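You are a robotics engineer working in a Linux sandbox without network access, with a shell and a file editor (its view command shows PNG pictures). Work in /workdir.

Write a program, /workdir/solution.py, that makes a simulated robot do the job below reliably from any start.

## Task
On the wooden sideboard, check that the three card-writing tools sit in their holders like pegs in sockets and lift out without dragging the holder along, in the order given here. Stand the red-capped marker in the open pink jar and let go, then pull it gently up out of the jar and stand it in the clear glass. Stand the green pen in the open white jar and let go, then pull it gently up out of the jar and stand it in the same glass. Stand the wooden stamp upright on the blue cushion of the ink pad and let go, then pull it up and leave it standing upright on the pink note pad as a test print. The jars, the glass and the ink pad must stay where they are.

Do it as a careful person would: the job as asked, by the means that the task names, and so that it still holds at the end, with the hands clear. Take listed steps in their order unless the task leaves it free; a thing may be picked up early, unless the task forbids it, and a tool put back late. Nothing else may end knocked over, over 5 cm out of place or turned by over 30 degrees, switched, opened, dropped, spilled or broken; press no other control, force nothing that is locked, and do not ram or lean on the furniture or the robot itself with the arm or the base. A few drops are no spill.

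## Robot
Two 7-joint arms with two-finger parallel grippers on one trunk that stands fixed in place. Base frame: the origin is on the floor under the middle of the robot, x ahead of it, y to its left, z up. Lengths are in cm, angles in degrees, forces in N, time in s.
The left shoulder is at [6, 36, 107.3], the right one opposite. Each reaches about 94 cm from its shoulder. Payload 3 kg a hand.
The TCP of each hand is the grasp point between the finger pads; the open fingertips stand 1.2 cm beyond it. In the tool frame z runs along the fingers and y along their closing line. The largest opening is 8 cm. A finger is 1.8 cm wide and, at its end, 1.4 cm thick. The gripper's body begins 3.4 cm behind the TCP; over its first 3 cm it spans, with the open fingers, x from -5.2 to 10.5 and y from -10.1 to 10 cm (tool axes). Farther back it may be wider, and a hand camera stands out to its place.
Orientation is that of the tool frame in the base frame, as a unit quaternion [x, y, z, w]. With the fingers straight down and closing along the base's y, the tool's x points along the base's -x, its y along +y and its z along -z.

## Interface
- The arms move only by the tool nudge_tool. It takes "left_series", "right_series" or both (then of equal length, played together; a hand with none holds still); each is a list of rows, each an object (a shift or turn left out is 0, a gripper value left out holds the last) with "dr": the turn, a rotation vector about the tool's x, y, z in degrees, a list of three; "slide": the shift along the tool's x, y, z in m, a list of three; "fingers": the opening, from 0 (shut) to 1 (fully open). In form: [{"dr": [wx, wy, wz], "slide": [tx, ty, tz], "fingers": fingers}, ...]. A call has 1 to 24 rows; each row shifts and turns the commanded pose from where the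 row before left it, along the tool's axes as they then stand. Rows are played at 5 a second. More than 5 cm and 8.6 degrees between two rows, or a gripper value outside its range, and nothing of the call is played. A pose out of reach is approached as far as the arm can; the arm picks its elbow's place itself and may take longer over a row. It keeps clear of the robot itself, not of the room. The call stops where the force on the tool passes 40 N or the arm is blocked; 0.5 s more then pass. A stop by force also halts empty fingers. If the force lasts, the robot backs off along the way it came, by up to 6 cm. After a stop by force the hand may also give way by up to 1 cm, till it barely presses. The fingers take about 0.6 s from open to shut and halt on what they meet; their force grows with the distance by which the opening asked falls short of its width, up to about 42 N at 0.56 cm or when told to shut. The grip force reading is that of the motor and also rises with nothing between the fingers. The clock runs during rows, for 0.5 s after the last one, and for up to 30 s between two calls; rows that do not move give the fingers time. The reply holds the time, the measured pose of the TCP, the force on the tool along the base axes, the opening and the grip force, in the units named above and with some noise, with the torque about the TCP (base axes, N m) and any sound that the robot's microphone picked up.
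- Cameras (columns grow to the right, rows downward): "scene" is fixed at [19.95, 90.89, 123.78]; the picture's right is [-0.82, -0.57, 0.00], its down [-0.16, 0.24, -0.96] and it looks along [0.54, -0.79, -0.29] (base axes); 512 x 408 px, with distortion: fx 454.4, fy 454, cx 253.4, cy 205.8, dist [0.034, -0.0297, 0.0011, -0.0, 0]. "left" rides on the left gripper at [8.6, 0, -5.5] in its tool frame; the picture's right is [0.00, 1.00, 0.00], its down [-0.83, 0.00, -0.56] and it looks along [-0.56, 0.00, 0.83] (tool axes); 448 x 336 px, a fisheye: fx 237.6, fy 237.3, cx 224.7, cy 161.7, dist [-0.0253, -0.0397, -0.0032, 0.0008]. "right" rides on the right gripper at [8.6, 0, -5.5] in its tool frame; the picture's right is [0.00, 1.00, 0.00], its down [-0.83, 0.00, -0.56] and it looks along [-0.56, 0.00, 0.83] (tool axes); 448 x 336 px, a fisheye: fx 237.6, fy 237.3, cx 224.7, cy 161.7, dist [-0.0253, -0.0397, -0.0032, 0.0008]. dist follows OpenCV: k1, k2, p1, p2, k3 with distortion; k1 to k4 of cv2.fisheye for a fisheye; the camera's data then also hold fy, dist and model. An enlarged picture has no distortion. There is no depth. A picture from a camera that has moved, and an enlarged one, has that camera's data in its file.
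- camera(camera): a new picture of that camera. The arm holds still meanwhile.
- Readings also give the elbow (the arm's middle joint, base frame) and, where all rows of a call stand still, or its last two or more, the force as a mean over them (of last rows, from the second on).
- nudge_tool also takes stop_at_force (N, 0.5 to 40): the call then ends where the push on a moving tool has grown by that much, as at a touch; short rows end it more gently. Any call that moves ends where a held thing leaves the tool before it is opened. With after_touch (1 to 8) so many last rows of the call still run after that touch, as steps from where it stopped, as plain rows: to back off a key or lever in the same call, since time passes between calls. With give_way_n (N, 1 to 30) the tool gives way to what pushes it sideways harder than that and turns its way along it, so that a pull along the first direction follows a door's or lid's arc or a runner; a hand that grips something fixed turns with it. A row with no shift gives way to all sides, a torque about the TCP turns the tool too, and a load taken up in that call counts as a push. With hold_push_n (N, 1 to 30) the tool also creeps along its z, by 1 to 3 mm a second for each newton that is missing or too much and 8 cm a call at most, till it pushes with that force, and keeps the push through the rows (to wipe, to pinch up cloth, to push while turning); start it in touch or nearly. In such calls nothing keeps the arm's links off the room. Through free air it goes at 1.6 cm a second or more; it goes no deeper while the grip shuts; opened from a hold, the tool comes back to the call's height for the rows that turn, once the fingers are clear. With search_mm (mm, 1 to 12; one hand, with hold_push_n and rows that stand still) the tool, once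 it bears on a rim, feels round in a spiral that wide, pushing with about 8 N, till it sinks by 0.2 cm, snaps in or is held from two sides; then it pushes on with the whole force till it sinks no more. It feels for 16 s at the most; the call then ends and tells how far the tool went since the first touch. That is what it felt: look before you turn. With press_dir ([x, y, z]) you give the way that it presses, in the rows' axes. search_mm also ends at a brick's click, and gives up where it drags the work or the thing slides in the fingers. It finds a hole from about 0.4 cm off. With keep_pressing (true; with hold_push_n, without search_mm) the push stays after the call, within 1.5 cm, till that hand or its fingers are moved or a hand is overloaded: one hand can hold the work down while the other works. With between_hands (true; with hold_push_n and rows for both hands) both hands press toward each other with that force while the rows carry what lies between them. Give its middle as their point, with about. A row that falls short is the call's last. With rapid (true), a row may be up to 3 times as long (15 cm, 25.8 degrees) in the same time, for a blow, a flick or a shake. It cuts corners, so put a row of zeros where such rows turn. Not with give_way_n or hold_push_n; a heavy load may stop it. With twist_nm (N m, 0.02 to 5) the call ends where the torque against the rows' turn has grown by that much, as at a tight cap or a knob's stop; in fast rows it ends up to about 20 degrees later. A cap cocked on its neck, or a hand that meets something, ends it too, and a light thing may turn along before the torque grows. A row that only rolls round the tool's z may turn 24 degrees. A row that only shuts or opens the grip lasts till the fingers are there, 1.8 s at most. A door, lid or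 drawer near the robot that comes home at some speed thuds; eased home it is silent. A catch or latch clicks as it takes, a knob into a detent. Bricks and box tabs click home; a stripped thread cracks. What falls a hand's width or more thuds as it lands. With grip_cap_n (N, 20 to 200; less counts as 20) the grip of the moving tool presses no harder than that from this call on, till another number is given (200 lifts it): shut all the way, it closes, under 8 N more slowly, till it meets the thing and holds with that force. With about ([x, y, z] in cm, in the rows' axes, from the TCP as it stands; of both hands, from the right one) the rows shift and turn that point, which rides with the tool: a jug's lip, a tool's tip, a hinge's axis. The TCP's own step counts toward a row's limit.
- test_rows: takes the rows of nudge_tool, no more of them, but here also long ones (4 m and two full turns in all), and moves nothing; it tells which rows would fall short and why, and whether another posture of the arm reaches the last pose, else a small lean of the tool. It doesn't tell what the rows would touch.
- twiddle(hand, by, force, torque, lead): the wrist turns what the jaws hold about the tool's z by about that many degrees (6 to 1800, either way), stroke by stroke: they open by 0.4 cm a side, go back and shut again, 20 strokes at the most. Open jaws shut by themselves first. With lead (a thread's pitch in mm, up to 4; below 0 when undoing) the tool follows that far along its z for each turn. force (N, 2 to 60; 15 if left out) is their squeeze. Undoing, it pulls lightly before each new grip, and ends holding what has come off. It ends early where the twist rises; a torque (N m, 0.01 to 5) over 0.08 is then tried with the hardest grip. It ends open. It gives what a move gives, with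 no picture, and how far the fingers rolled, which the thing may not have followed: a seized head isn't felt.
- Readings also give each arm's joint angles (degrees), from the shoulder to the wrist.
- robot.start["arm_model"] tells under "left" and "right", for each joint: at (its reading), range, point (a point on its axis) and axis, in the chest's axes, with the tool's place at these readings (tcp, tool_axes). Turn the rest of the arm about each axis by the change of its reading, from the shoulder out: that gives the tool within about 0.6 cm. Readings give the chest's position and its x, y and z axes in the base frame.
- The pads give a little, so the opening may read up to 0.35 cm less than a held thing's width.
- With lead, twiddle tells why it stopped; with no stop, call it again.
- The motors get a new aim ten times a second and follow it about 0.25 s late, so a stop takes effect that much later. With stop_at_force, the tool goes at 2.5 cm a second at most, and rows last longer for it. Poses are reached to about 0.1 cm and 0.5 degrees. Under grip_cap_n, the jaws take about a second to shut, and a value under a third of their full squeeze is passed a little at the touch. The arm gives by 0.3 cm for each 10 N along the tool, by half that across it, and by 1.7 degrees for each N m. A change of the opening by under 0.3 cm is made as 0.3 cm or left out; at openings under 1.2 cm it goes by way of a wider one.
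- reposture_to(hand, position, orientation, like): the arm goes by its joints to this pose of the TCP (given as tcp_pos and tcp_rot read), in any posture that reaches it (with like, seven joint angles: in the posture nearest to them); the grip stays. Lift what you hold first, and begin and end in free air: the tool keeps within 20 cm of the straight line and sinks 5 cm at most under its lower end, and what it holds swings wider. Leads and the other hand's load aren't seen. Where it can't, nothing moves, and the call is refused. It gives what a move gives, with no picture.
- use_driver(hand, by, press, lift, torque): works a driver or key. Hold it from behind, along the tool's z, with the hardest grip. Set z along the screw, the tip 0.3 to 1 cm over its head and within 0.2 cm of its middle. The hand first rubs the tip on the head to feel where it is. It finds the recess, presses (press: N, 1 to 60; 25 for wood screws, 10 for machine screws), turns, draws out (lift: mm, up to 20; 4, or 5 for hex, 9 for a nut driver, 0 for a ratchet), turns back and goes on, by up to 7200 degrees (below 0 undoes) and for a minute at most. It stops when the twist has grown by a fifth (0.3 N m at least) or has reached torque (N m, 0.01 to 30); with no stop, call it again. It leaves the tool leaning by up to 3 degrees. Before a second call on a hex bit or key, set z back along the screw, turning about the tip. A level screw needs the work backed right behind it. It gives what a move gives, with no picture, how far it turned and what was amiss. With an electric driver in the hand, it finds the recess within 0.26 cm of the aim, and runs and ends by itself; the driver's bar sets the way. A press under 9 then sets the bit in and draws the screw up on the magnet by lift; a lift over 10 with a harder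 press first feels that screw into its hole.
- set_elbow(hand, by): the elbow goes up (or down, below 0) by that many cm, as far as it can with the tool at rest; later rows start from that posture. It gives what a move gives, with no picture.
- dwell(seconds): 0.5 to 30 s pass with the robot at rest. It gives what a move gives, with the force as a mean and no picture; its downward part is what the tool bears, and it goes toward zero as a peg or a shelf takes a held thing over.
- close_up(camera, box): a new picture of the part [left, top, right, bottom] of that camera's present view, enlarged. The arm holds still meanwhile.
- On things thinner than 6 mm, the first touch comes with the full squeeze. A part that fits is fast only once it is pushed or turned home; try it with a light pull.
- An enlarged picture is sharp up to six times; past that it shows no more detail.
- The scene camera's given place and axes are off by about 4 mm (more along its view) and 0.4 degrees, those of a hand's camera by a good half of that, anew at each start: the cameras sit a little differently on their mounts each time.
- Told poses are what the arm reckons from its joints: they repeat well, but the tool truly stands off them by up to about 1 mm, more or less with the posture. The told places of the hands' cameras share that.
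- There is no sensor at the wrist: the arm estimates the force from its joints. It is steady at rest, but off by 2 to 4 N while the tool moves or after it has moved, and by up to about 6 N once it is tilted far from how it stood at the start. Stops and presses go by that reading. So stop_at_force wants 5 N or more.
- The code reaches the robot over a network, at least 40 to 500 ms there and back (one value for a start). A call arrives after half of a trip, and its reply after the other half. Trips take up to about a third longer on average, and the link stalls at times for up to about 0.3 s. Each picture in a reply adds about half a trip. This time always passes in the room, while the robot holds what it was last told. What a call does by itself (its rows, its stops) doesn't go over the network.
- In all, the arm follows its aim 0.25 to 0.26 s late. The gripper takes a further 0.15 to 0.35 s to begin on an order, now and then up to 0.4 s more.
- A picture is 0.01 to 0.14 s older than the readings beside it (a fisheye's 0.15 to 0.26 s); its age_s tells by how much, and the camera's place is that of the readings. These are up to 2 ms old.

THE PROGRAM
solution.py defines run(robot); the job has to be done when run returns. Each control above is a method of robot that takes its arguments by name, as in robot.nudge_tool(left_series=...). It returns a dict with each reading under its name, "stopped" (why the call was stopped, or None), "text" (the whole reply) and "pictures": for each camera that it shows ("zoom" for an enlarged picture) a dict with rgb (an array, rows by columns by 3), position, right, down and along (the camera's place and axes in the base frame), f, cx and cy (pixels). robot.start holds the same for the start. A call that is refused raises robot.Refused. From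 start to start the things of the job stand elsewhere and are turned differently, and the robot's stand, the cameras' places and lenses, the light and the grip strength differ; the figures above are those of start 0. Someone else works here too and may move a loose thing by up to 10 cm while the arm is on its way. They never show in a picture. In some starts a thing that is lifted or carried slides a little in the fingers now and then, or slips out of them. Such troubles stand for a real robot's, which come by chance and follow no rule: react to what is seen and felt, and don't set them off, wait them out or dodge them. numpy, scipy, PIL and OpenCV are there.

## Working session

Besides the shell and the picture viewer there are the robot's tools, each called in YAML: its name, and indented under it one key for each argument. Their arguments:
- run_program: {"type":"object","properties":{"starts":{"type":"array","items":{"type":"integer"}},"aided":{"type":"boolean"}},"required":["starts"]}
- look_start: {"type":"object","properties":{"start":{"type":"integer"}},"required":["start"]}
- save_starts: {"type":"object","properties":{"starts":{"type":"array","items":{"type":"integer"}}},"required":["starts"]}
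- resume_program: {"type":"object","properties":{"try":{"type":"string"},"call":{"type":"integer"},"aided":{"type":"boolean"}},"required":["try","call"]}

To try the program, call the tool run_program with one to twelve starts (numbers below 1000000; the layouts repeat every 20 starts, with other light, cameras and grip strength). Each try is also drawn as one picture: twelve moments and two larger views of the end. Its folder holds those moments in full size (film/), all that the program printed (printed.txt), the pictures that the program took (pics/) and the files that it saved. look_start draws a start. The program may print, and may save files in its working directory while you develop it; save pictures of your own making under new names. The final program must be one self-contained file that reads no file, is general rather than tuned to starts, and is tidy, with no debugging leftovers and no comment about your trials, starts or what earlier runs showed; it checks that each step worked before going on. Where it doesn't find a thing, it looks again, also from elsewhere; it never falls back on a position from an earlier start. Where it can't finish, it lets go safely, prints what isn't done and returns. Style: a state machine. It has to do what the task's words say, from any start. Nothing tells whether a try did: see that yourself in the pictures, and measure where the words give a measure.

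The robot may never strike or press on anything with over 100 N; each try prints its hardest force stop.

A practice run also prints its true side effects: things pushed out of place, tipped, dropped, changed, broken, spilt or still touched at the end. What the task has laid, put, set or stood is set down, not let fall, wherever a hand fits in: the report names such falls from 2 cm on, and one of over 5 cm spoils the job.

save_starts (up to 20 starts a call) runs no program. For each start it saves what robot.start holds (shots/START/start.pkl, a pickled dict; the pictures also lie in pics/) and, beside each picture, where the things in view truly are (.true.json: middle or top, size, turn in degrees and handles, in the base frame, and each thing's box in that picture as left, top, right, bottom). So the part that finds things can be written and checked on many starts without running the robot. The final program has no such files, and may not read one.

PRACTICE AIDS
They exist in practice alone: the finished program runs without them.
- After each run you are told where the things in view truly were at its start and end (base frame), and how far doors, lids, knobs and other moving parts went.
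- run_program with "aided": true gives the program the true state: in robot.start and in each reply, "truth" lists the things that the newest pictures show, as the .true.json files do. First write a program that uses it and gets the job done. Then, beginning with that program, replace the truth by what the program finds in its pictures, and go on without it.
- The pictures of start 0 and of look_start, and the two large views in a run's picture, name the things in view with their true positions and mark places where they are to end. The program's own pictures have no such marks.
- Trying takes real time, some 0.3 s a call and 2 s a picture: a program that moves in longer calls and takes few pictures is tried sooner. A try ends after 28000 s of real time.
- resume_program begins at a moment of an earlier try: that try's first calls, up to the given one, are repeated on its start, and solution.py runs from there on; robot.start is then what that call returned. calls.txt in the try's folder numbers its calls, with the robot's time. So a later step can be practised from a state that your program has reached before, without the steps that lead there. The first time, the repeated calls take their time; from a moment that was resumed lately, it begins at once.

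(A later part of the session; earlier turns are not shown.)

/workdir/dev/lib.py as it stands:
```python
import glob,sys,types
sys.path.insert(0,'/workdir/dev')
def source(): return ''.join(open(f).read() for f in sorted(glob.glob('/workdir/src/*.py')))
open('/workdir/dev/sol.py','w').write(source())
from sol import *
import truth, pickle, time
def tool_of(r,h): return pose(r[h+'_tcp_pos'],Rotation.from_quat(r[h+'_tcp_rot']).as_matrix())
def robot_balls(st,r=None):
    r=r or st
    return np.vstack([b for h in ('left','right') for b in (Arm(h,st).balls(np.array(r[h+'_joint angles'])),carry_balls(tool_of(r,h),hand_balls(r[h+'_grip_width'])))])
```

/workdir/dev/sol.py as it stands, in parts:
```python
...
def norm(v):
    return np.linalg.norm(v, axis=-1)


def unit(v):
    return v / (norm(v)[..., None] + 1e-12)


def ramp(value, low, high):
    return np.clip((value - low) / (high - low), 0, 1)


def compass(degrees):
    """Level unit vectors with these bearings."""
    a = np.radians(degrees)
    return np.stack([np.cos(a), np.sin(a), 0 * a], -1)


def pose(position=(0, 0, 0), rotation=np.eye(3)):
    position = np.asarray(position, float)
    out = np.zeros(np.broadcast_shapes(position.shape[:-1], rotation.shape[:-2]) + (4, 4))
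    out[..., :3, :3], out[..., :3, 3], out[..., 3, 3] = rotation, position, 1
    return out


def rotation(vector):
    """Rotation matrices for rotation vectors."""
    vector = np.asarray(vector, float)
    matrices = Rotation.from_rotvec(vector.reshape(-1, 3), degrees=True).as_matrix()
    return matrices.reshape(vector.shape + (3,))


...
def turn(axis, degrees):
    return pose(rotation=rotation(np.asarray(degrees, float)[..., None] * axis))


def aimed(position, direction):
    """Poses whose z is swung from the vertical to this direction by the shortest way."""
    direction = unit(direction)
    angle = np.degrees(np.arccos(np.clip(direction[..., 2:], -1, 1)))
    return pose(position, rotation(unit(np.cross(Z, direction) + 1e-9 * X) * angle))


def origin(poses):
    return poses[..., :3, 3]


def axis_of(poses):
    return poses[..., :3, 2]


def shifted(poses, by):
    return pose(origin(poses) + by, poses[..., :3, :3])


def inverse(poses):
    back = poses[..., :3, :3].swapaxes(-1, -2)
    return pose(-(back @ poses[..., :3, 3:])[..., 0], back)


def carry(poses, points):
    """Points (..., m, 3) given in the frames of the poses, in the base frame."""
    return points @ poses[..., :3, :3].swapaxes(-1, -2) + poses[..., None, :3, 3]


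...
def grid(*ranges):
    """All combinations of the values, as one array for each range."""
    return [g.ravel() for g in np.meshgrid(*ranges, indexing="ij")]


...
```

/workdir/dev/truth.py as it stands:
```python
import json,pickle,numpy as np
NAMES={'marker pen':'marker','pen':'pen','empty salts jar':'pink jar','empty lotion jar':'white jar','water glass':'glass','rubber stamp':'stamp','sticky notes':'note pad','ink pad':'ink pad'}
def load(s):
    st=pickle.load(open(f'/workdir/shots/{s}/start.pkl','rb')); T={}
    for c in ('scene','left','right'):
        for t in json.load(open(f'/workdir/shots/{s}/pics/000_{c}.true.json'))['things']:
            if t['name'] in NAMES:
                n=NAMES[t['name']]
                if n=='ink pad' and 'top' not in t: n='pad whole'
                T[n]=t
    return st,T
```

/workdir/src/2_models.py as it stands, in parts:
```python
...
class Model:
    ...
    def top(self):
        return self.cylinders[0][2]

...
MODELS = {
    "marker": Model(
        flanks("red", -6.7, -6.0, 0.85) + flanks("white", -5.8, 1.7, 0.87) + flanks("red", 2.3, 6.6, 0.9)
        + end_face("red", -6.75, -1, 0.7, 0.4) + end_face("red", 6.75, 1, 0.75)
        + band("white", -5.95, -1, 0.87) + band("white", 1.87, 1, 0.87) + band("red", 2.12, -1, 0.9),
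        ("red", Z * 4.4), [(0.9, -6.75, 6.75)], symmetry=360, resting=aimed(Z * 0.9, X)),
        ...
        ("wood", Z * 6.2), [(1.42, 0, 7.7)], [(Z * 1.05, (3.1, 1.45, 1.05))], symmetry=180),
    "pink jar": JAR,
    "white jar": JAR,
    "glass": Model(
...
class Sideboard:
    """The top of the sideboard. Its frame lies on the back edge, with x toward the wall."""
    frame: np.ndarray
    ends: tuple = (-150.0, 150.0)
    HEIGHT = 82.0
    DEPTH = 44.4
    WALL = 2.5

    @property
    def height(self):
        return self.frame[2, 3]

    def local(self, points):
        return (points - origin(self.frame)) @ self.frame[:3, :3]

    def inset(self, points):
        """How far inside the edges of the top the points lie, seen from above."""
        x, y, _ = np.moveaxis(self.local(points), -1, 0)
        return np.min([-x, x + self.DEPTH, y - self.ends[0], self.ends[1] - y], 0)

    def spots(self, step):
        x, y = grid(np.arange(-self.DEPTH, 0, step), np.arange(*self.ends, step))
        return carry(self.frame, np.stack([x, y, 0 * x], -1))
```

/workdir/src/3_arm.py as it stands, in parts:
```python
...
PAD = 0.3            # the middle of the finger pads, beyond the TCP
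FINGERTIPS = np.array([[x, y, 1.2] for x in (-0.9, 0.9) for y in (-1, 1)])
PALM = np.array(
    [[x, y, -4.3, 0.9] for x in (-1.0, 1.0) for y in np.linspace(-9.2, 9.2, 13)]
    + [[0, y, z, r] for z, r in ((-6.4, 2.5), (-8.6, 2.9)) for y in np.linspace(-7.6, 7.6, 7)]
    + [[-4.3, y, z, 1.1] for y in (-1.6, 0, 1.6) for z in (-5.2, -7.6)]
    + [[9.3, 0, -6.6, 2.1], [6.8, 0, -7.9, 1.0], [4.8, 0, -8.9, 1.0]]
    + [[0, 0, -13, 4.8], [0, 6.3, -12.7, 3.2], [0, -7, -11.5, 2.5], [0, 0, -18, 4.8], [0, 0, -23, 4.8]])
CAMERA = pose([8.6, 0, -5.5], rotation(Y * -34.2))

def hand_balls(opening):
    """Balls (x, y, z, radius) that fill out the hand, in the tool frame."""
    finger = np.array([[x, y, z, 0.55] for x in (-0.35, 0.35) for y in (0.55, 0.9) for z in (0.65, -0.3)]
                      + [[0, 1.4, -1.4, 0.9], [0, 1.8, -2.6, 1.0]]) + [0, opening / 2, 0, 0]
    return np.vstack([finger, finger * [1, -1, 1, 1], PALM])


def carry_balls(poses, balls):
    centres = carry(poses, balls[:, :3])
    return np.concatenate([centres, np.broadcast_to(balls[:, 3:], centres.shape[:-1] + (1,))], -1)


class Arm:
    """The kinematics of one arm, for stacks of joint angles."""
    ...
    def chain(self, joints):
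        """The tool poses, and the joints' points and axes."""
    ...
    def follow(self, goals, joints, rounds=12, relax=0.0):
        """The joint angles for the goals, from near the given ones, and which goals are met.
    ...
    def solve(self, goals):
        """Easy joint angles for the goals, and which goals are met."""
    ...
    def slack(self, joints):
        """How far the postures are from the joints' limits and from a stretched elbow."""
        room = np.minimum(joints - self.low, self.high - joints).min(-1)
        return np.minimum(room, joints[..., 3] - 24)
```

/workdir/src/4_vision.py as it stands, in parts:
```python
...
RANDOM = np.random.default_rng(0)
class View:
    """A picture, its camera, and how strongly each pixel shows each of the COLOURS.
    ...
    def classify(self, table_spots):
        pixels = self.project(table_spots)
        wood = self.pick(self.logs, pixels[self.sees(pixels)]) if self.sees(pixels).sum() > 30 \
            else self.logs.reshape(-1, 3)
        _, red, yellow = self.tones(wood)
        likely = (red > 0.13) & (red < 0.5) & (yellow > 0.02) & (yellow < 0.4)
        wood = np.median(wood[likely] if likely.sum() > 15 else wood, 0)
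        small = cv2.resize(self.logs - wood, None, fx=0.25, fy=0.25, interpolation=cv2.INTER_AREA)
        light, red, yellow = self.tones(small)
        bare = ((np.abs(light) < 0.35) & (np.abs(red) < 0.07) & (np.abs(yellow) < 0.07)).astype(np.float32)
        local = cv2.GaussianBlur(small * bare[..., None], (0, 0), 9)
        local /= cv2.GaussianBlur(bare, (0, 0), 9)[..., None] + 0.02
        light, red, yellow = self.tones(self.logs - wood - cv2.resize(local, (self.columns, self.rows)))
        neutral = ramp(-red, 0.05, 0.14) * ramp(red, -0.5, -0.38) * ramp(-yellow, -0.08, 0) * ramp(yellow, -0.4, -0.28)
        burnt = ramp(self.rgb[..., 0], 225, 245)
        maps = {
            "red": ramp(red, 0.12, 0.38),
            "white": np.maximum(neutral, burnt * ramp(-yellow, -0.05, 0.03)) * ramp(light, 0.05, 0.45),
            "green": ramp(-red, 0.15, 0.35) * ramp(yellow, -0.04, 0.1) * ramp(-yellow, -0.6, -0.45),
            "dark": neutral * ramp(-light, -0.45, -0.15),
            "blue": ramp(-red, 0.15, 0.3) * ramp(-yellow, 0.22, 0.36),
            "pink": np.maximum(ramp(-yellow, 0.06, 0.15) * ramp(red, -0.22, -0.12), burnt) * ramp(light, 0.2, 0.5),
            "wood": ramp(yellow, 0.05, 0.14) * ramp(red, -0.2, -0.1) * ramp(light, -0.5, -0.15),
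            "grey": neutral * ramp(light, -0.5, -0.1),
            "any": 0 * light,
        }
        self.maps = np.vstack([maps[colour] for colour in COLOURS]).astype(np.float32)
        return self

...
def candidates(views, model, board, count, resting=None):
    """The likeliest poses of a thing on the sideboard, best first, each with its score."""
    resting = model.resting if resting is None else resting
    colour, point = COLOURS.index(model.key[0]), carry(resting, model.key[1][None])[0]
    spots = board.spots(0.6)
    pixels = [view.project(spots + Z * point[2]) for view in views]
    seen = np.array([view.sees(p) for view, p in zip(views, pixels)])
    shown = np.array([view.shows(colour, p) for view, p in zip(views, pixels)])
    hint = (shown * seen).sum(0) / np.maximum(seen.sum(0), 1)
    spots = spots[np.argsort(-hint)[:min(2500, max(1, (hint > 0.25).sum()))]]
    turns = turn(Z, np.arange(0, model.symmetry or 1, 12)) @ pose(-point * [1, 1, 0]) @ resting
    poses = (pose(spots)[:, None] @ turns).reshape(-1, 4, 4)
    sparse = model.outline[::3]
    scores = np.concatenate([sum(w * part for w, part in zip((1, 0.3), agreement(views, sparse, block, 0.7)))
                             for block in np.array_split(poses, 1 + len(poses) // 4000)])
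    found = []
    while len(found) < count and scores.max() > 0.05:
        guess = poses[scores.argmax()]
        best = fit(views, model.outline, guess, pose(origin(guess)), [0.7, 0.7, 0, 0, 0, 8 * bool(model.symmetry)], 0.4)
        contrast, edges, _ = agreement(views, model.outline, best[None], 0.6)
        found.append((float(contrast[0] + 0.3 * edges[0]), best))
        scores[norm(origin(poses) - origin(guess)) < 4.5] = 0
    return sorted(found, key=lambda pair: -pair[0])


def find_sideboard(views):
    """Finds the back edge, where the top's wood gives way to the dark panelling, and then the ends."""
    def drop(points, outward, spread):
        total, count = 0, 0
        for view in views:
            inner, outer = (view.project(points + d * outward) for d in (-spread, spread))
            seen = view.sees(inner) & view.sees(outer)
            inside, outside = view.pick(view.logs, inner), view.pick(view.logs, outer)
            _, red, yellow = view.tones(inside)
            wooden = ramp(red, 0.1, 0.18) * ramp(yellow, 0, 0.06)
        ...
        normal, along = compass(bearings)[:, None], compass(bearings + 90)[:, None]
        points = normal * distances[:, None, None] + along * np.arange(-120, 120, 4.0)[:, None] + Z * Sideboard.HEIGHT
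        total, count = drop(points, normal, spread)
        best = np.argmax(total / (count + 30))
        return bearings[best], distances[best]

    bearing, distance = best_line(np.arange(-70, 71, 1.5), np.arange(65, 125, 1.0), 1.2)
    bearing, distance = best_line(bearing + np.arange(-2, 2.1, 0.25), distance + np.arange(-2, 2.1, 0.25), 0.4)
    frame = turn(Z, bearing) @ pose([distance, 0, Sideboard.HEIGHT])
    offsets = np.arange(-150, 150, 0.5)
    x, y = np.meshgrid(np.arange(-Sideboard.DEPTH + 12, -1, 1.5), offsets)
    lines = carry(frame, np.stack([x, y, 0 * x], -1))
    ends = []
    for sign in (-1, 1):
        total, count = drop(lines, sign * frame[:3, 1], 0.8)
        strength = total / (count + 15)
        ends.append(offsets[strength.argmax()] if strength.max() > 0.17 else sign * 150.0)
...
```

```bash
cd /workdir && python3 - <<'E'
s=open('src/4_vision.py').read()
s=s.replace('''"green": ramp(-red, 0.15, 0.35) * ramp(yellow, -0.04, 0.1) * ramp(-yellow, -0.6, -0.45),''','''"green": ramp(-red - 0.7 * np.maximum(yellow, 0), 0.08, 0.22) * ramp(yellow, -0.04, 0.08),''')
i=s.index('    frame = turn(Z, bearing) @ pose'); 
s=s[:i]+'''    return Sideboard(turn(Z, bearing) @ pose([distance, 0, Sideboard.HEIGHT]))


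'''
s=s.replace('''"""Finds the back edge, where the top's wood gives way to the dark panelling, and then the ends."""''','''"""Finds the back edge of the top, where its wood gives way to the dark panelling."""''')
open('src/4_vision.py','w').write(s)
s=open('src/2_models.py').read()
s=s.replace('''    ends: tuple = (-150.0, 150.0)
''','''    ends: tuple = (-90.0, 90.0)      # the stretch of it that is in use
''')
s=s.replace("    def spots(self, step):\n        x, y = grid(np.arange(-self.DEPTH, 0, step), np.arange(*self.ends, step))",
"    def spots(self, step, beyond=0.0):\n        x, y = grid(np.arange(-self.DEPTH, 0, step), np.arange(self.ends[0] - beyond, self.ends[1] + beyond, step))")
open('src/2_models.py','w').write(s)
s=open('src/4_vision.py').read()
s=s.replace("spots = board.spots(0.6)","spots = board.spots(0.6, beyond=15)")
open('src/4_vision.py','w').write(s)
E
cat > src/5_planning.py <<'E'
# ---------------------------------------------------------------------------------- planning

STICKS = ("marker", "pen")
CUPS = ("pink jar", "white jar", "glass")
TIGHTEST = 0.35      # the least room that a plan may leave
SKIM = 0.1           # the fingertips' height over the top when they take something flat
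STAND_OFF = 8.0      # from where the open hand comes in, and how far it backs off
OVER_RIM = 2.5       # how high a foot is held over a holder before it goes in
GRIP_HEIGHTS = {"marker": (4.5, 3.0, 0.5), "pen": (4.5, 3.0, 0.5), "stamp": (6.0,)}
GRIP_ANGLES = (-90, -75, -60, -45, -30, 0, 25, 45, 52, 60, 70, 80, 90)
ROLLS = np.arange(0, 360, 15)


def opening_for(name):
    return 2 * MODELS[name].radius + 3.4


@dataclass
class World:
    """Where everything is believed to be."""
    board: Sideboard
    poses: dict = field(default_factory=dict)
    inside: dict = field(default_factory=dict)      # the holder that each tool stands in or on

    def gap(self, balls, skip=(), top=True):
        """The least distance of each set of balls from the wall, the sideboard and the things."""
        centres, radii = balls[..., :3], balls[..., 3]
        x, _, z = np.moveaxis(self.board.local(centres), -1, 0)
        gaps = self.board.WALL - x - radii
        if top:
            gaps = np.minimum(gaps, z - radii)
        for name, where in self.poses.items():
            if name not in skip:
                near = norm(centres - origin(where)) - radii < 18
                distance = MODELS[name].distance(carry(inverse(where), centres[near])) - radii[near]
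                gaps[near] = np.minimum(gaps[near], distance)
        return gaps.min(-1)

    def hand_gap(self, tools, opening, skip=()):
        """As gap, for the hand. Its fingers may come down to the top."""
        balls = carry_balls(tools, hand_balls(opening))
        fingers = balls.shape[-2] - len(PALM)
        return np.minimum(self.gap(balls[..., :fingers, :], skip, top=False), self.gap(balls[..., fingers:, :], skip))

    def sunk(self, tools, opening):
        """How far the poses have to rise for the fingertips to clear the top."""
        lowest = carry(tools, FINGERTIPS * [1, opening / 2 + 1.4, 1])[..., 2].min(-1)
        return np.maximum(self.board.height + SKIM - lowest, 0)


def backed_off(tools, distance):
    return shifted(tools, distance * unit(0.7 * Z - axis_of(tools)))


def rate(arm, world, tracks, gaps, opening):
    """The cost of each track of tool poses, and the joint angles along it. Its first pose is the crucial one."""
    costs, joints = np.full(len(tracks), np.inf), np.zeros(tracks.shape[:2] + (7,))
    wrists = origin(tracks) - 21 * axis_of(tracks)
    live = np.flatnonzero((gaps > TIGHTEST) & (norm(wrists - arm.shoulder).max(1) < 81))
    for k in range(tracks.shape[1]):
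        if len(live):
            gaps[live] = np.minimum(gaps[live], world.hand_gap(tracks[live, k], opening))
            live = live[gaps[live] > TIGHTEST]
    for k in range(tracks.shape[1]):
        if len(live):
            goals = tracks[live, k]
            joints[live, k], met = arm.follow(goals, joints[live, 0], 8) if k else arm.solve(goals)
            gaps[live] = np.minimum(gaps[live], world.gap(arm.balls(joints[live, k])))
            live = live[met & (gaps[live] > TIGHTEST)]
    sweep = np.abs(joints[live] - joints[live, :1]).max((1, 2))
    costs[live] = (3 * ramp(-gaps[live], -2.5, 0) ** 2 + 2 * ramp(-arm.slack(joints[live]).min(1), -25, 0) ** 2
                   + 2 * ramp(sweep, 25, 70))
    return costs, joints


def foot_of(name, where):
    """The lower end of a tool's axis."""
    model = MODELS[name]
    return origin(where) + model.bottom * axis_of(where) * np.where(axis_of(where)[..., 2:] < 0, -1, 1)


def standing(name, foot, toward):
    """The pose of a stick with this foot whose axis runs through the other point."""
    direction = unit(toward - foot)
    return aimed(foot - MODELS[name].bottom * direction, direction)


def ways_out(world, name, where, holder):
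    """The rigid motions that take a tool from where it is into free air.

    A stick in a cup is first swung about its foot to the middle of the mouth, so that it comes out freely.
    """
    if holder not in CUPS:
        return pose(np.outer([1.5, 5, 9], Z))
    mouth = origin(world.poses[holder]) + Z * MODELS[holder].top
    foot = foot_of(name, where)
    old, new = unit(origin(where) - foot), unit(mouth - foot)
    swing = pose(foot + 0.3 * Z, rotation(np.degrees(np.cross(old, new)))) @ pose(-foot)
    return pose(np.array([0 * Z, (mouth - foot) * 0.6, mouth - foot + OVER_RIM * Z])) @ swing


@dataclass
class Pick:
    arm: Arm
    cost: float
    flipped: bool           # a stick is to stand on its z end
    track: np.ndarray       # the tool at the grip, at the stand-off, halfway, and on its way out
    joints: np.ndarray
    grip: np.ndarray        # the tool in the frame of the thing, as it is to stand


def picks(arm, world, name, where, holder):
    """The ways for this arm to take the tool, cheapest first."""
    tilt = axis_of(where)[2]
    flips = [False] if name not in STICKS else [False, True] if abs(tilt) < 0.4 else [tilt < 0]
    flip, height, angle, roll = grid(flips, GRIP_HEIGHTS[name], GRIP_ANGLES, ROLLS)
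    upright = where @ turn(Y, 180 * flip)
    tools = upright @ turn(Z, roll) @ pose(np.outer(height, Z)) @ turn(Y, 180 - angle) @ pose(-PAD * Z)
    rise = world.sunk(tools, opening_for(name))
    tools = shifted(tools, np.outer(rise, Z))
    tracks = np.stack([tools, backed_off(tools, STAND_OFF), backed_off(tools, STAND_OFF / 2.5)]
                      + [way @ tools for way in ways_out(world, name, where, holder)[1:]], 1)
    others = World(world.board, {n: p for n, p in world.poses.items() if n != name})
    own = World(world.board, {name: where}).gap(carry_balls(tools, PALM), top=False)
    costs, joints = rate(arm, others, tracks, np.where(rise < 0.95, own + 1, 0), opening_for(name))
    costs += 0.5 * rise + 0.4 * (GRIP_HEIGHTS[name][0] - height) + 1.5 * ramp(np.abs(tools[:, 2, 1]), 0.1, 0.8)
    costs += 0.3 * np.abs(angle) / 90 + 0.3 * (flip != (name == "pen"))
    grips = inverse(upright) @ tools
    order = [i for i in np.argsort(costs) if np.isfinite(costs[i])]
    if name in STICKS:      # round things need only the best roll of each grip
        order = sorted({(flip[i], height[i], angle[i]): i for i in order[::-1]}.values(), key=costs.__getitem__)
    return [Pick(arm, costs[i], bool(flip[i]), tracks[i], joints[i], grips[i]) for i in order]


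@dataclass
class Seats:
    """Poses in which a tool could be let go, the poses to come down from, and their costs."""
    holder: str
    poses: np.ndarray
    hovers: np.ndarray
    costs: np.ndarray


def cup_seats(world, arms, name, holder):
    """Seats for a stick in a cup: leaning a little, clear of a stick that is there already."""
    cup, base = MODELS[holder], origin(world.poses[holder])
    floor_room, mouth_room = cup.bore - MODELS[name].radius, cup.mouth - MODELS[name].radius
    guests = [n for n, h in world.inside.items() if h == holder and n != name]
    bearings = np.arange(0, 360, 30)
    if guests:
        low, high = grid(bearings, bearings)
        feet, mouths = 0.72 * floor_room * compass(low), 0.55 * mouth_room * compass(high)
    else:
        feet, mouths = -0.55 * floor_room * compass(bearings), 0.2 * mouth_room * compass(bearings)
    feet, mouths = base + feet + Z * cup.floor, base + mouths + Z * cup.top
    poses = standing(name, feet, mouths)
    hovers = shifted(poses, mouths + OVER_RIM * Z - feet)
    if guests:
        path = np.stack([shifted(poses, f * (origin(hovers) - origin(poses))) for f in (0, 0.3, 0.6)], 1)
        only = World(world.board, {n: world.poses[n] for n in guests})
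        costs = -3 * only.gap(carry_balls(path, MODELS[name].balls()), top=False).min(1)
        best = np.argsort(costs)[:12]
        poses, hovers, costs = poses[best], hovers[best], costs[best] - costs.min()
    else:
        rests = standing(name, base - floor_room * compass(bearings) + Z * cup.floor,
                         base + mouth_room * compass(bearings) + Z * cup.top)
        tops = origin(rests) + 5 * axis_of(rests)
        reach = np.min([norm(tops - arm.shoulder) for arm in arms], 0)
        room = world.gap(np.hstack([tops - 4 * Z, np.zeros((len(tops), 1))])[:, None], (name, holder), top=False)
        costs = 2 * ramp(-room, -10, -2) + (holder != "glass") * 5 * ramp(reach, 82, 96)
    rolls = turn(Z, ROLLS)
    return Seats(holder, (poses[:, None] @ rolls).reshape(-1, 4, 4), (hovers[:, None] @ rolls).reshape(-1, 4, 4),
                 np.repeat(costs, len(ROLLS)))


def pad_seats(world, holder):
    """Seats for the stamp on a pad, with its whole foot on the cushion or the paper."""
    half_turns = np.arange(0, 360, 180 if holder == "ink pad" else 90)
    along, yaw, half = grid((-0.8, 0, 0.8) if holder == "ink pad" else (0,), (-14, -7, 0, 7, 14), half_turns)
    poses = world.poses[holder] @ pose(np.outer(along, X) + Z * MODELS[holder].floor) @ turn(Z, yaw + half)
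    return Seats(holder, poses, shifted(poses, 3.5 * Z), (yaw / 11) ** 2 + np.abs(along))


def spare_seats(world, arms, name, goal):
    """Seats on the bare top from which a tool can be taken anew, in a better way, to the goal."""
    spots = world.board.spots(3.0)
    shoulder = min((arm.shoulder for arm in arms), key=lambda s: norm(s - origin(world.poses[goal])))
    room = world.gap(np.hstack([spots, np.zeros((len(spots), 1))])[:, None], (name,), top=False)
    room = np.minimum(room, world.board.inset(spots) + 1)
    costs = 4 * ramp(-room, -15, -5) + np.abs(norm(spots - shoulder) - 64) / 15
    best = [i for i in np.argsort(costs) if room[i] > 5][:12]
    index, swing = grid(np.array(best, int), np.arange(0, 360, 20))

    def bearing(v):
        return np.degrees(np.arctan2(v[..., 1], v[..., 0]))

    yaw = bearing(spots[index] - shoulder)
    if name not in STICKS:
        yaw += bearing(world.poses[goal][:3, 0]) - bearing(origin(world.poses[goal]) - shoulder)
    poses = pose(spots[index]) @ turn(Z, yaw + swing) @ MODELS[name].resting
    costs = costs[index] + 2 * np.abs(np.sin(np.radians(swing)))
    return Seats(None, poses, shifted(poses, 7 * Z), costs)


@dataclass
class Place:
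    cost: float
    seat: np.ndarray        # the thing when it is let go
    hover: np.ndarray       # the thing before it comes down
    joints: np.ndarray      # the arm at that time


def best_place(arm, world, name, grip, seats):
    """The best way to bring the tool, held with this grip, into one of the seats; None if there is none."""
    poses, hovers, costs = seats.poses, seats.hovers, seats.costs
    if seats.holder is None and name in STICKS:      # roll it so that the fingers close level
        roll = turn(Z, -np.degrees(np.arctan2(-grip[0, 1], grip[1, 1])) + np.array([0, 180]))[:, None]
        poses, hovers, costs = (poses @ roll).reshape(-1, 4, 4), (hovers @ roll).reshape(-1, 4, 4), np.tile(costs, 2)
    if not len(poses):
        return None
    rise = world.sunk(poses @ grip, opening_for(name))
    poses = shifted(poses, np.outer(rise, Z))
    things = np.stack([poses, hovers, shifted(poses, (origin(hovers) - origin(poses)) / 2)], 1)
    tools = things @ grip
    tracks = np.concatenate([tools, np.stack([backed_off(tools[:, 0], d) for d in (3, STAND_OFF)], 1)], 1)
    others = World(world.board, {n: p for n, p in world.poses.items() if n != name})
    skip = [seats.holder] + [n for n, h in world.inside.items() if h == seats.holder and h]
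    gaps = others.gap(carry_balls(things, MODELS[name].balls()), skip, top=False).min(1)
    rated, joints = rate(arm, others, tracks, np.where(rise < 0.8, gaps, 0), opening_for(name))
    lean = unit(axis_of(poses) * [1, 1, 0])
    onto_palm = ramp(-(lean * axis_of(tools[:, 0])).sum(1), 0, 0.7) * (seats.holder in CUPS)
    costs = costs + rated + rise + 0.5 * onto_palm
    best = costs.argmin()
    return Place(costs[best], poses[best], hovers[best], joints[best, 1]) if np.isfinite(costs[best]) else None


def best_pick(arms, world, name, seats, extra_cost):
    """The pick that is cheapest together with the placing that it allows; None if there is none."""
    options = [pick for arm in arms for pick in picks(arm, world, name, world.poses[name], world.inside.get(name))]
    best, least = None, np.inf
    for pick in sorted(options, key=lambda pick: pick.cost + extra_cost(pick))[:160]:
        cost = pick.cost + extra_cost(pick)
        if cost + seats.costs.min(initial=np.inf) + 0.15 >= least:
            break
        place = best_place(pick.arm, world, name, pick.grip, seats)
        if place and cost + place.cost < least:
            best, least = pick, cost + place.cost
    return best, least


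def body_balls(arm, joints, opening, load):
    hand = hand_balls(opening) if load is None else np.vstack([hand_balls(opening), load])
    return np.concatenate([arm.balls(joints), carry_balls(arm.chain(joints)[0], hand)], -2)


def room_for(arm, world, joints, opening, load, rival):
    """The room that the postures leave to the world and to the balls of the other arm."""
    balls = body_balls(arm, joints, opening, load)
    coarse = np.concatenate([balls[..., :12:2, :], carry_balls(arm.chain(joints)[0], HAND_ROUGHLY)], -2)
    between = norm(coarse[..., :, None, :3] - rival[:, :3]) - coarse[..., 3:] - rival[:, 3]
    return np.minimum(world.gap(balls), between.min((-1, -2)))


def route(arm, world, start, end, opening, load, rival):
    """Postures from start to end, with free straight ways between them; None if there are none."""
    fractions = np.linspace(0, 1, 26)[:, None]
    bump = np.minimum(1, 5 * np.minimum(fractions, 1 - fractions))
    ends = room_for(arm, world, np.array([start, end]), opening, load, rival)
    wanted = np.minimum(np.minimum(ends[0] + 12 * fractions[:, 0], ends[1] + 12 * (1 - fractions[:, 0])), 4)
    for count, scatter in ((1, 0), (60, 7), (200, 16)):
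        detours = RANDOM.normal(0, scatter, (count, 1, 7)) * [1, 1, 0.7, 1.3, 1, 1.3, 1]
        detours[..., 1] -= scatter * 1.3
        paths = np.clip(start + fractions * (end - start) + bump * detours, arm.low + 1, arm.high - 1)
        room = room_for(arm, world, paths, opening, load, rival)
        costs = 3 * np.maximum(wanted - room, 0).max(1) + norm(detours[:, 0]) / 40
        if load is not None:
            tools = origin(arm.chain(paths)[0])
            inset = world.board.inset(tools)
            costs += 0.15 * np.maximum(np.minimum(inset[0, [0, -1]].min(), 6) - inset, 0).max(1)
        costs[room.min(1) < min(ends.min() - 0.3, 1.0)] = np.inf
        best = costs.argmin()
        if costs[best] < (0.6, 2.0, np.inf)[(scatter > 0) + (scatter > 10)]:
            return list(paths[best, [5, 20]]) * (scatter > 0) + [end]
    return None


def viewpoints(arm, world, target, skip, joints, load, rival, slant, earlier):
    """Postures from which the arm's camera looks at the target point, best first, with their costs.

    slant is the preferred angle of the view from the vertical; earlier holds places of the camera to keep away from.
    """
    sideways = (0,) if load is None else (-24, 24)
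    bearing, zenith, distance, pitch, yaw = grid(np.arange(0, 360, 20), (15, 30, 45, 58), (24, 31), (0, 18), sideways)
    sight = turn(Z, bearing) @ turn(Y, 180 - zenith)
    eyes = target - distance[:, None] * axis_of(sight)
    tools = pose(eyes) @ sight @ turn(Y, -pitch) @ turn(X, yaw) @ inverse(CAMERA)
    line = eyes[:, None] + np.linspace(0.3, 1, 12)[:, None] * (target - eyes)[:, None]
    hidden = world.gap(np.concatenate([line, np.zeros(line.shape[:2] + (1,))], -1), skip, top=False)
    postures, met = arm.solve(tools)
    room = room_for(arm, world, postures, 8.0, load, rival)
    costs = (np.abs(zenith - slant) / 20 + (distance - 24) / 14 + pitch / 60 + 2 * ramp(-hidden, -3, 0)
             + norm(postures - joints) / 150 + ramp(-arm.slack(postures), -20, 0) + ramp(-room, -6, -2))
    for eye in earlier:
        costs += 5 * ramp(unit(eyes - target) @ unit(eye - target), np.cos(np.radians(60)), np.cos(np.radians(15)))
    order = [i for i in np.argsort(costs) if met[i] and room[i] > 2]
    return [(costs[i], postures[i]) for i in order[:4]]


E
python3 - <<'E'
s=open('/workdir/src/3_arm.py').read()
s=s.replace("CAMERA = pose(","HAND_ROUGHLY = np.array([[0, 0, -5, 11.5], [0, 0, -19, 8], [0, 0, 5, 8]])\nCAMERA = pose(")
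open('/workdir/src/3_arm.py','w').write(s)
E
cat >> dev/lib.py <<'E'
def true_pose(n,t,H=82.0):
    c=np.array(t.get('centre',t.get('top')),float); c[2]=H
    return pose(c)@turn(Z,t['yaw'])@MODELS[n].resting
def true_world(s):
    st,T=truth.load(s)
    b=find_sideboard([View(p,robot_balls(st)) for p in st['pictures'].values()])
    w=World(b,{n:true_pose(n,T[n]) for n in MODELS})
    y=b.local(np.array([origin(p) for p in w.poses.values()]))[:,1]; b.ends=(y.min()-3,y.max()+3)
    return st,w,[Arm(h,st) for h in ('left','right')]
def describe(g):
    f=g[:3,:3].T@-Z
    return 's%.1f b%d'%(g[2,3],round(np.degrees(np.arctan2(f[0],f[2]))))
def rest_of(w,n,h,seat):
    cup=MODELS[h]; base=origin(w.poses[h]); d=unit(axis_of(seat)*[1,1,0]); r=MODELS[n].radius
    return standing(n,base-(cup.bore-r)*d+Z*(cup.floor+.2),base+(cup.mouth-r)*d+Z*cup.top)
def plan_all(w,arms):
    out=''
    for n,h in (('marker','pink jar'),('marker','glass'),('pen','white jar'),('pen','glass'),('stamp','ink pad'),('stamp','note pad')):
        for k in range(3):
            t=time.time()
            seats=cup_seats(w,arms,n,h) if h in CUPS else pad_seats(w,h)
            p,c=best_pick(arms,w,n,seats,lambda p:0)
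            if p is None or (c>7 and k==0 and w.inside.get(n) is None):
                s2=spare_seats(w,arms,n,h); p2,c2=best_pick(arms,w,n,s2,lambda p:0)
                if p2 is not None:
                    pl=best_place(p2.arm,w,n,p2.grip,s2); w.poses[n]=pl.seat; w.inside.pop(n,None)
                    out+=' |STAGE(%.1f) %s %s %.1f'%(c,p2.arm.name[0],describe(p2.grip),c2); continue
                if p is None: return out+' |FAIL '+n+' '+h
            pl=best_place(p.arm,w,n,p.grip,seats)
            out+=' |%s %s %.1f+%.1f %.0fs'%(p.arm.name[0],describe(p.grip),p.cost,pl.cost,time.time()-t)
            w.poses[n]=rest_of(w,n,h,pl.seat) if h in CUPS else pl.seat; w.inside[n]=h
            break
        else: return out+' |FAIL '+n+' '+h
    return out
E
cat > dev/p1.py <<'E'
from lib import *
def one(s):
    st,w,arms=true_world(s)
    return '%2d'%s+plan_all(w,arms)
if __name__=='__main__':
    from multiprocessing import Pool
    cv2.setNumThreads(1)
    for o in Pool(2).imap(one,range(int(sys.argv[1]),int(sys.argv[2]))): print(o,flush=True)
E
cd dev && export OMP_NUM_THREADS=1 OPENBLAS_NUM_THREADS=1 && time python3 p1.py 0 20
```

```text
 0 |l s4.6 b-75 0.4+0.3 1s |l s4.8 b25 0.1+0.6 1s |l s4.5 b90 0.6+0.1 0s |l s4.8 b25 0.4+0.1 0s |r s6.3 b0 0.0+0.0 1s |r s6.3 b0 0.0+0.0 0s
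 1 |l s4.6 b80 0.7+0.0 0s |l s4.8 b25 0.1+0.6 1s |l s4.5 b90 0.6+0.2 0s |l s4.8 b25 0.5+0.0 0s |l s6.3 b0 0.0+0.0 0s |l s6.3 b0 0.0+0.0 0s
 2 |l s4.6 b80 0.7+0.0 0s |l s4.8 b25 0.1+0.6 1s |l s4.6 b60 0.6+0.6 1s |l s4.8 b25 0.4+0.1 0s |l s6.3 b25 0.1+0.1 0s |l s6.3 b-30 0.1+0.0 0s
 3 |l s4.5 b-90 0.6+0.5 0s |l s4.8 b0 0.1+0.3 1s |l s4.6 b60 0.7+0.0 0s |l s4.7 b45 0.4+0.0 0s |l s6.3 b25 0.1+0.0 0s |l s6.3 b25 0.1+0.0 0s
 4 |l s4.6 b80 0.7+0.0 1s |l s4.8 b25 0.1+0.1 1s |l s4.5 b-90 0.6+0.1 0s |l s4.8 b0 0.6+0.0 1s |r s6.3 b25 0.1+0.0 0s |r s6.3 b25 0.1+0.0 0s
 5 |l s4.6 b-75 0.7+3.7 1s |l s4.8 b-30 0.7+0.1 0s |l s4.5 b-90 0.6+0.1 0s |l s4.8 b0 0.4+0.0 0s |l s6.3 b25 0.1+0.0 0s |l s6.3 b25 0.1+0.0 0s
 6 |l s4.7 b60 0.4+2.5 1s |l s4.6 b-60 0.2+0.6 1s |l s4.6 b-75 0.9+0.1 1s |l s4.8 b25 0.5+0.4 0s |l s6.2 b-45 0.1+0.1 1s |l s6.2 b45 0.2+0.0 0s
 7 |l s4.7 b60 0.4+0.0 0s |l s4.8 b-30 0.1+0.1 1s |l s4.6 b80 0.6+0.0 0s |l s4.7 b-45 0.5+0.0 0s |r s6.3 b25 0.1+0.0 1s |l s6.3 b25 0.1+0.0 0s
 8 |l s4.6 b80 0.4+0.0 0s |l s4.7 b52 0.2+0.3 1s |l s4.5 b-90 0.6+0.1 1s |l s4.7 b-60 0.6+0.0 1s |r s6.3 b0 0.0+0.1 0s |l s6.3 b25 0.1+0.0 0s
 9 |l s4.7 b60 0.4+0.0 0s |l s4.8 b-30 0.2+0.1 1s |l s4.5 b-90 0.6+0.1 0s |l s4.7 b-45 0.7+0.0 0s |l s6.3 b25 0.1+0.0 0s |l s6.3 b25 0.1+0.0 0s
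10 |FAIL marker pink jar
11 |l s4.6 b80 0.7+0.0 0s |l s4.8 b25 0.1+0.6 1s |l s3.1 b80 3.3+0.0 0s |l s4.7 b45 0.4+0.3 1s |l s6.3 b0 0.0+0.0 0s |l s6.3 b0 0.0+0.0 0s
12 |l s4.6 b80 0.7+0.0 1s |l s4.8 b0 0.0+0.3 1s |l s4.6 b60 0.6+0.0 0s |l s4.8 b25 0.4+0.0 0s |l s6.3 b25 0.1+0.0 0s |l s6.3 b25 0.1+0.0 0s
13 |r s4.6 b80 0.4+0.0 0s |r s4.8 b25 0.1+1.0 1s |r s4.5 b-90 0.9+0.1 0s |r s4.8 b-30 0.5+1.2 1s |r s6.3 b0 0.0+0.0 0s |r s6.3 b0 0.0+0.0 0s
14 |l s4.6 b80 0.5+0.1 1s |l s4.8 b25 0.2+0.1 1s |l s4.6 b-75 0.6+0.3 1s |l s4.8 b25 0.4+0.0 0s |l s6.3 b25 0.1+0.0 1s |l s6.3 b25 0.1+0.0 0s
15 |l s4.6 b80 0.4+0.0 1s |l s4.6 b-60 0.2+0.3 1s |l s4.6 b-75 0.6+0.5 0s |l s4.8 b-30 0.4+0.0 0s |l s6.3 b25 0.1+0.0 0s |l s6.3 b25 0.1+0.0 0s
16 |l s4.5 b90 0.7+0.7 0s |l s4.8 b25 0.1+0.1 0s |l s4.6 b70 0.6+0.0 0s |l s4.8 b25 0.4+0.0 0s |r s6.3 b0 0.0+0.0 0s |r s6.3 b0 0.0+0.0 0s
17 |r s4.6 b70 0.6+0.0 0s |l s4.8 b25 0.1+0.2 1s |l s4.5 b-90 0.6+0.1 0s |l s4.8 b25 0.4+0.0 0s |r s6.3 b25 0.1+0.0 0s |r s6.3 b25 0.1+0.0 0s
18 |l s4.6 b-75 0.4+1.5 1s |l s4.8 b25 0.1+0.6 0s |l s4.5 b90 0.6+0.1 0s |l s4.8 b25 0.5+0.0 0s |l s6.3 b25 0.1+0.0 0s |l s6.3 b25 0.1+0.0 0s
19 |FAIL marker pink jar
real	0m28.993s
user	0m54.524s
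sys	0m1.392s
```

```bash
cd /workdir/dev && cat > p2.py <<'E'
from lib import *
import collections
def foot(n):
    if n in STICKS: z=np.linspace(-7,7,15); return np.stack([0*z,0*z,z,0*z+MODELS[n].radius],1)
    if n in CUPS: return np.array([[0,0,0,MODELS[n].radius]])
    h={'stamp':(3.1,1.45,0),'note pad':(3.8,3.8,0),'ink pad':(5.5,7.2,3.6)}[n]
    x,y=grid(np.linspace(-h[0],h[0],9),np.linspace(-h[1],h[1],9)+h[2]); return np.stack([x,y,0*x,0*x],1)
def gap2(a,b): return (norm(a[:,None,:2]-b[None,:,:2])-a[:,None,3]-b[None,:,3]).min()
if __name__=='__main__':
  G=collections.defaultdict(list); L=collections.defaultdict(list)
  for s in range(20):
    st,w,arms=true_world(s)
    B={n:carry_balls(p,foot(n)) for n,p in w.poses.items()}
    for a,b in itertools.combinations(B,2): G[a,b].append(gap2(B[a],B[b]))
    for n,p in w.poses.items(): L[n].append(np.r_[w.board.local(origin(p))[:2],min(norm(origin(p)[:2]-a.shoulder[:2]) for a in arms)])
  print(', '.join('%s-%s %.1f'%(a[:5],b[:5],min(v)) for (a,b),v in G.items()))
  for n,v in L.items(): v=np.array(v); print(n,v.min(0).round(),v.max(0).round())
  for s in (10,19):
    st,w,arms=true_world(s); name='marker'; where=w.poses[name]
    others = World(w.board, {n: p for n, p in w.poses.items() if n != name})
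    for flip in (0,1):
      for h in (4.5,3,.5):
        row=''
        for ang in (-75,90,80,70,60,52,45):
            ts=where@turn(Y,180*flip)@turn(Z,np.array([0,180]))@pose(h*Z)@turn(Y,180-ang)@pose(-PAD*Z)
            r=w.sunk(ts,5.2); ts=shifted(ts,np.outer(r,Z)); t=ts[np.argmin(axis_of(ts)[:,2]+0)] if ang==90 else ts[np.argmin(axis_of(ts)[:,2])]
            q,m=arms[0].solve(t[None]); row+='%4d: %.1f %d %3d |'%(ang,others.hand_gap(t,5.2),m[0],q[0,3])
        print(s,flip,h,row)
E
python3 p2.py
```

```text
marke-pen 2.5, marke-stamp 4.9, marke-pink  2.5, marke-white 3.3, marke-glass 4.7, marke-ink p 5.3, marke-note  0.7, pen-stamp 9.1, pen-pink  2.6, pen-white 2.4, pen-glass 5.1, pen-ink p 17.3, pen-note  8.2, stamp-pink  5.7, stamp-white 22.5, stamp-glass 11.1, stamp-ink p 2.4, stamp-note  2.1, pink -white 5.2, pink -glass 4.4, pink -ink p 2.8, pink -note  3.4, white-glass 3.6, white-ink p 5.7, white-note  4.5, glass-ink p 3.4, glass-note  4.3, ink p-note  2.7
marker [-42.  -9.  29.] [-11.  37.  81.]
pen [-40.  20.  49.] [-17.  52.  75.]
stamp [-42. -36.  44.] [-17.  16.  77.]
pink jar [-32.   8.  38.] [-3. 47. 92.]
white jar [-34.  13.  57.] [-6. 51. 85.]
glass [-36.  15.  56.] [-4. 49. 92.]
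ink pad [-21. -10.  57.] [-8. 15. 91.]
note pad [-40. -11.  34.] [-20.  23.  71.]
10 0 4.5  -75: -1.6 0 165 |  90: -2.2 0 171 |  80: -2.0 1 167 |  70: -1.2 1 162 |  60: -0.4 1 157 |  52: 0.2 1 153 |  45: 0.1 1 149 |
10 0 3  -75: -1.9 0 166 |  90: -2.2 0 171 |  80: -2.0 1 168 |  70: -1.9 1 163 |  60: -1.9 1 159 |  52: -1.3 1 154 |  45: -0.8 1 151 |
10 0 0.5  -75: -2.4 0 169 |  90: -2.2 0 171 |  80: -2.3 1 170 |  70: -2.6 1 166 |  60: -2.5 1 161 |  52: -2.8 1 157 |  45: -2.7 1 154 |
10 1 4.5  -75: 3.4 0 171 |  90: 1.7 0 171 |  80: 2.8 0 171 |  70: 3.8 0 171 |  60: 2.8 0 171 |  52: 2.0 1 170 |  45: 1.1 1 168 |
10 1 3  -75: 1.9 0 171 |  90: 0.2 0 171 |  80: 1.3 0 171 |  70: 2.3 0 171 |  60: 2.8 0 171 |  52: 2.0 1 170 |  45: 1.1 1 168 |
10 1 0.5  -75: -0.5 0 171 |  90: -1.7 0 171 |  80: -1.0 0 171 |  70: -0.1 0 171 |  60: 0.6 1 170 |  52: 1.2 1 169 |  45: 1.1 1 168 |
19 0 4.5  -75: -1.6 1  87 |  90: -2.5 1  94 |  80: -1.9 1  90 |  70: -1.2 1  85 |  60: -0.5 1  79 |  52: 0.1 1  74 |  45: 0.2 1  68 |
19 0 3  -75: -2.5 1  89 |  90: -2.2 1  95 |  80: -2.5 1  92 |  70: -2.2 1  87 |  60: -1.9 1  81 |  52: -1.3 1  76 |  45: -0.8 1  71 |
19 0 0.5  -75: -1.7 1  92 |  90: -0.1 1  97 |  80: -1.2 1  94 |  70: -2.1 1  90 |  60: -2.6 1  85 |  52: -2.6 1  81 |  45: -2.2 1  76 |
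19 1 4.5  -75: -0.8 1 103 |  90: -1.0 1 101 |  80: -0.9 1 102 |  70: -0.7 1 103 |  60: -0.3 1 103 |  52: 0.1 1 102 |  45: 0.1 1 101 |
19 1 3  -75: -0.9 1 102 |  90: -1.0 1 100 |  80: -0.8 1 101 |  70: -1.0 1 103 |  60: -0.9 1 103 |  52: -0.7 1 102 |  45: -0.5 1 101 |
19 1 0.5  -75: -0.8 1 101 |  90: -0.2 1  98 |  80: -0.6 1 100 |  70: -0.9 1 102 |  60: -1.0 1 102 |  52: -1.0 1 102 |  45: -0.9 1 101 |
```

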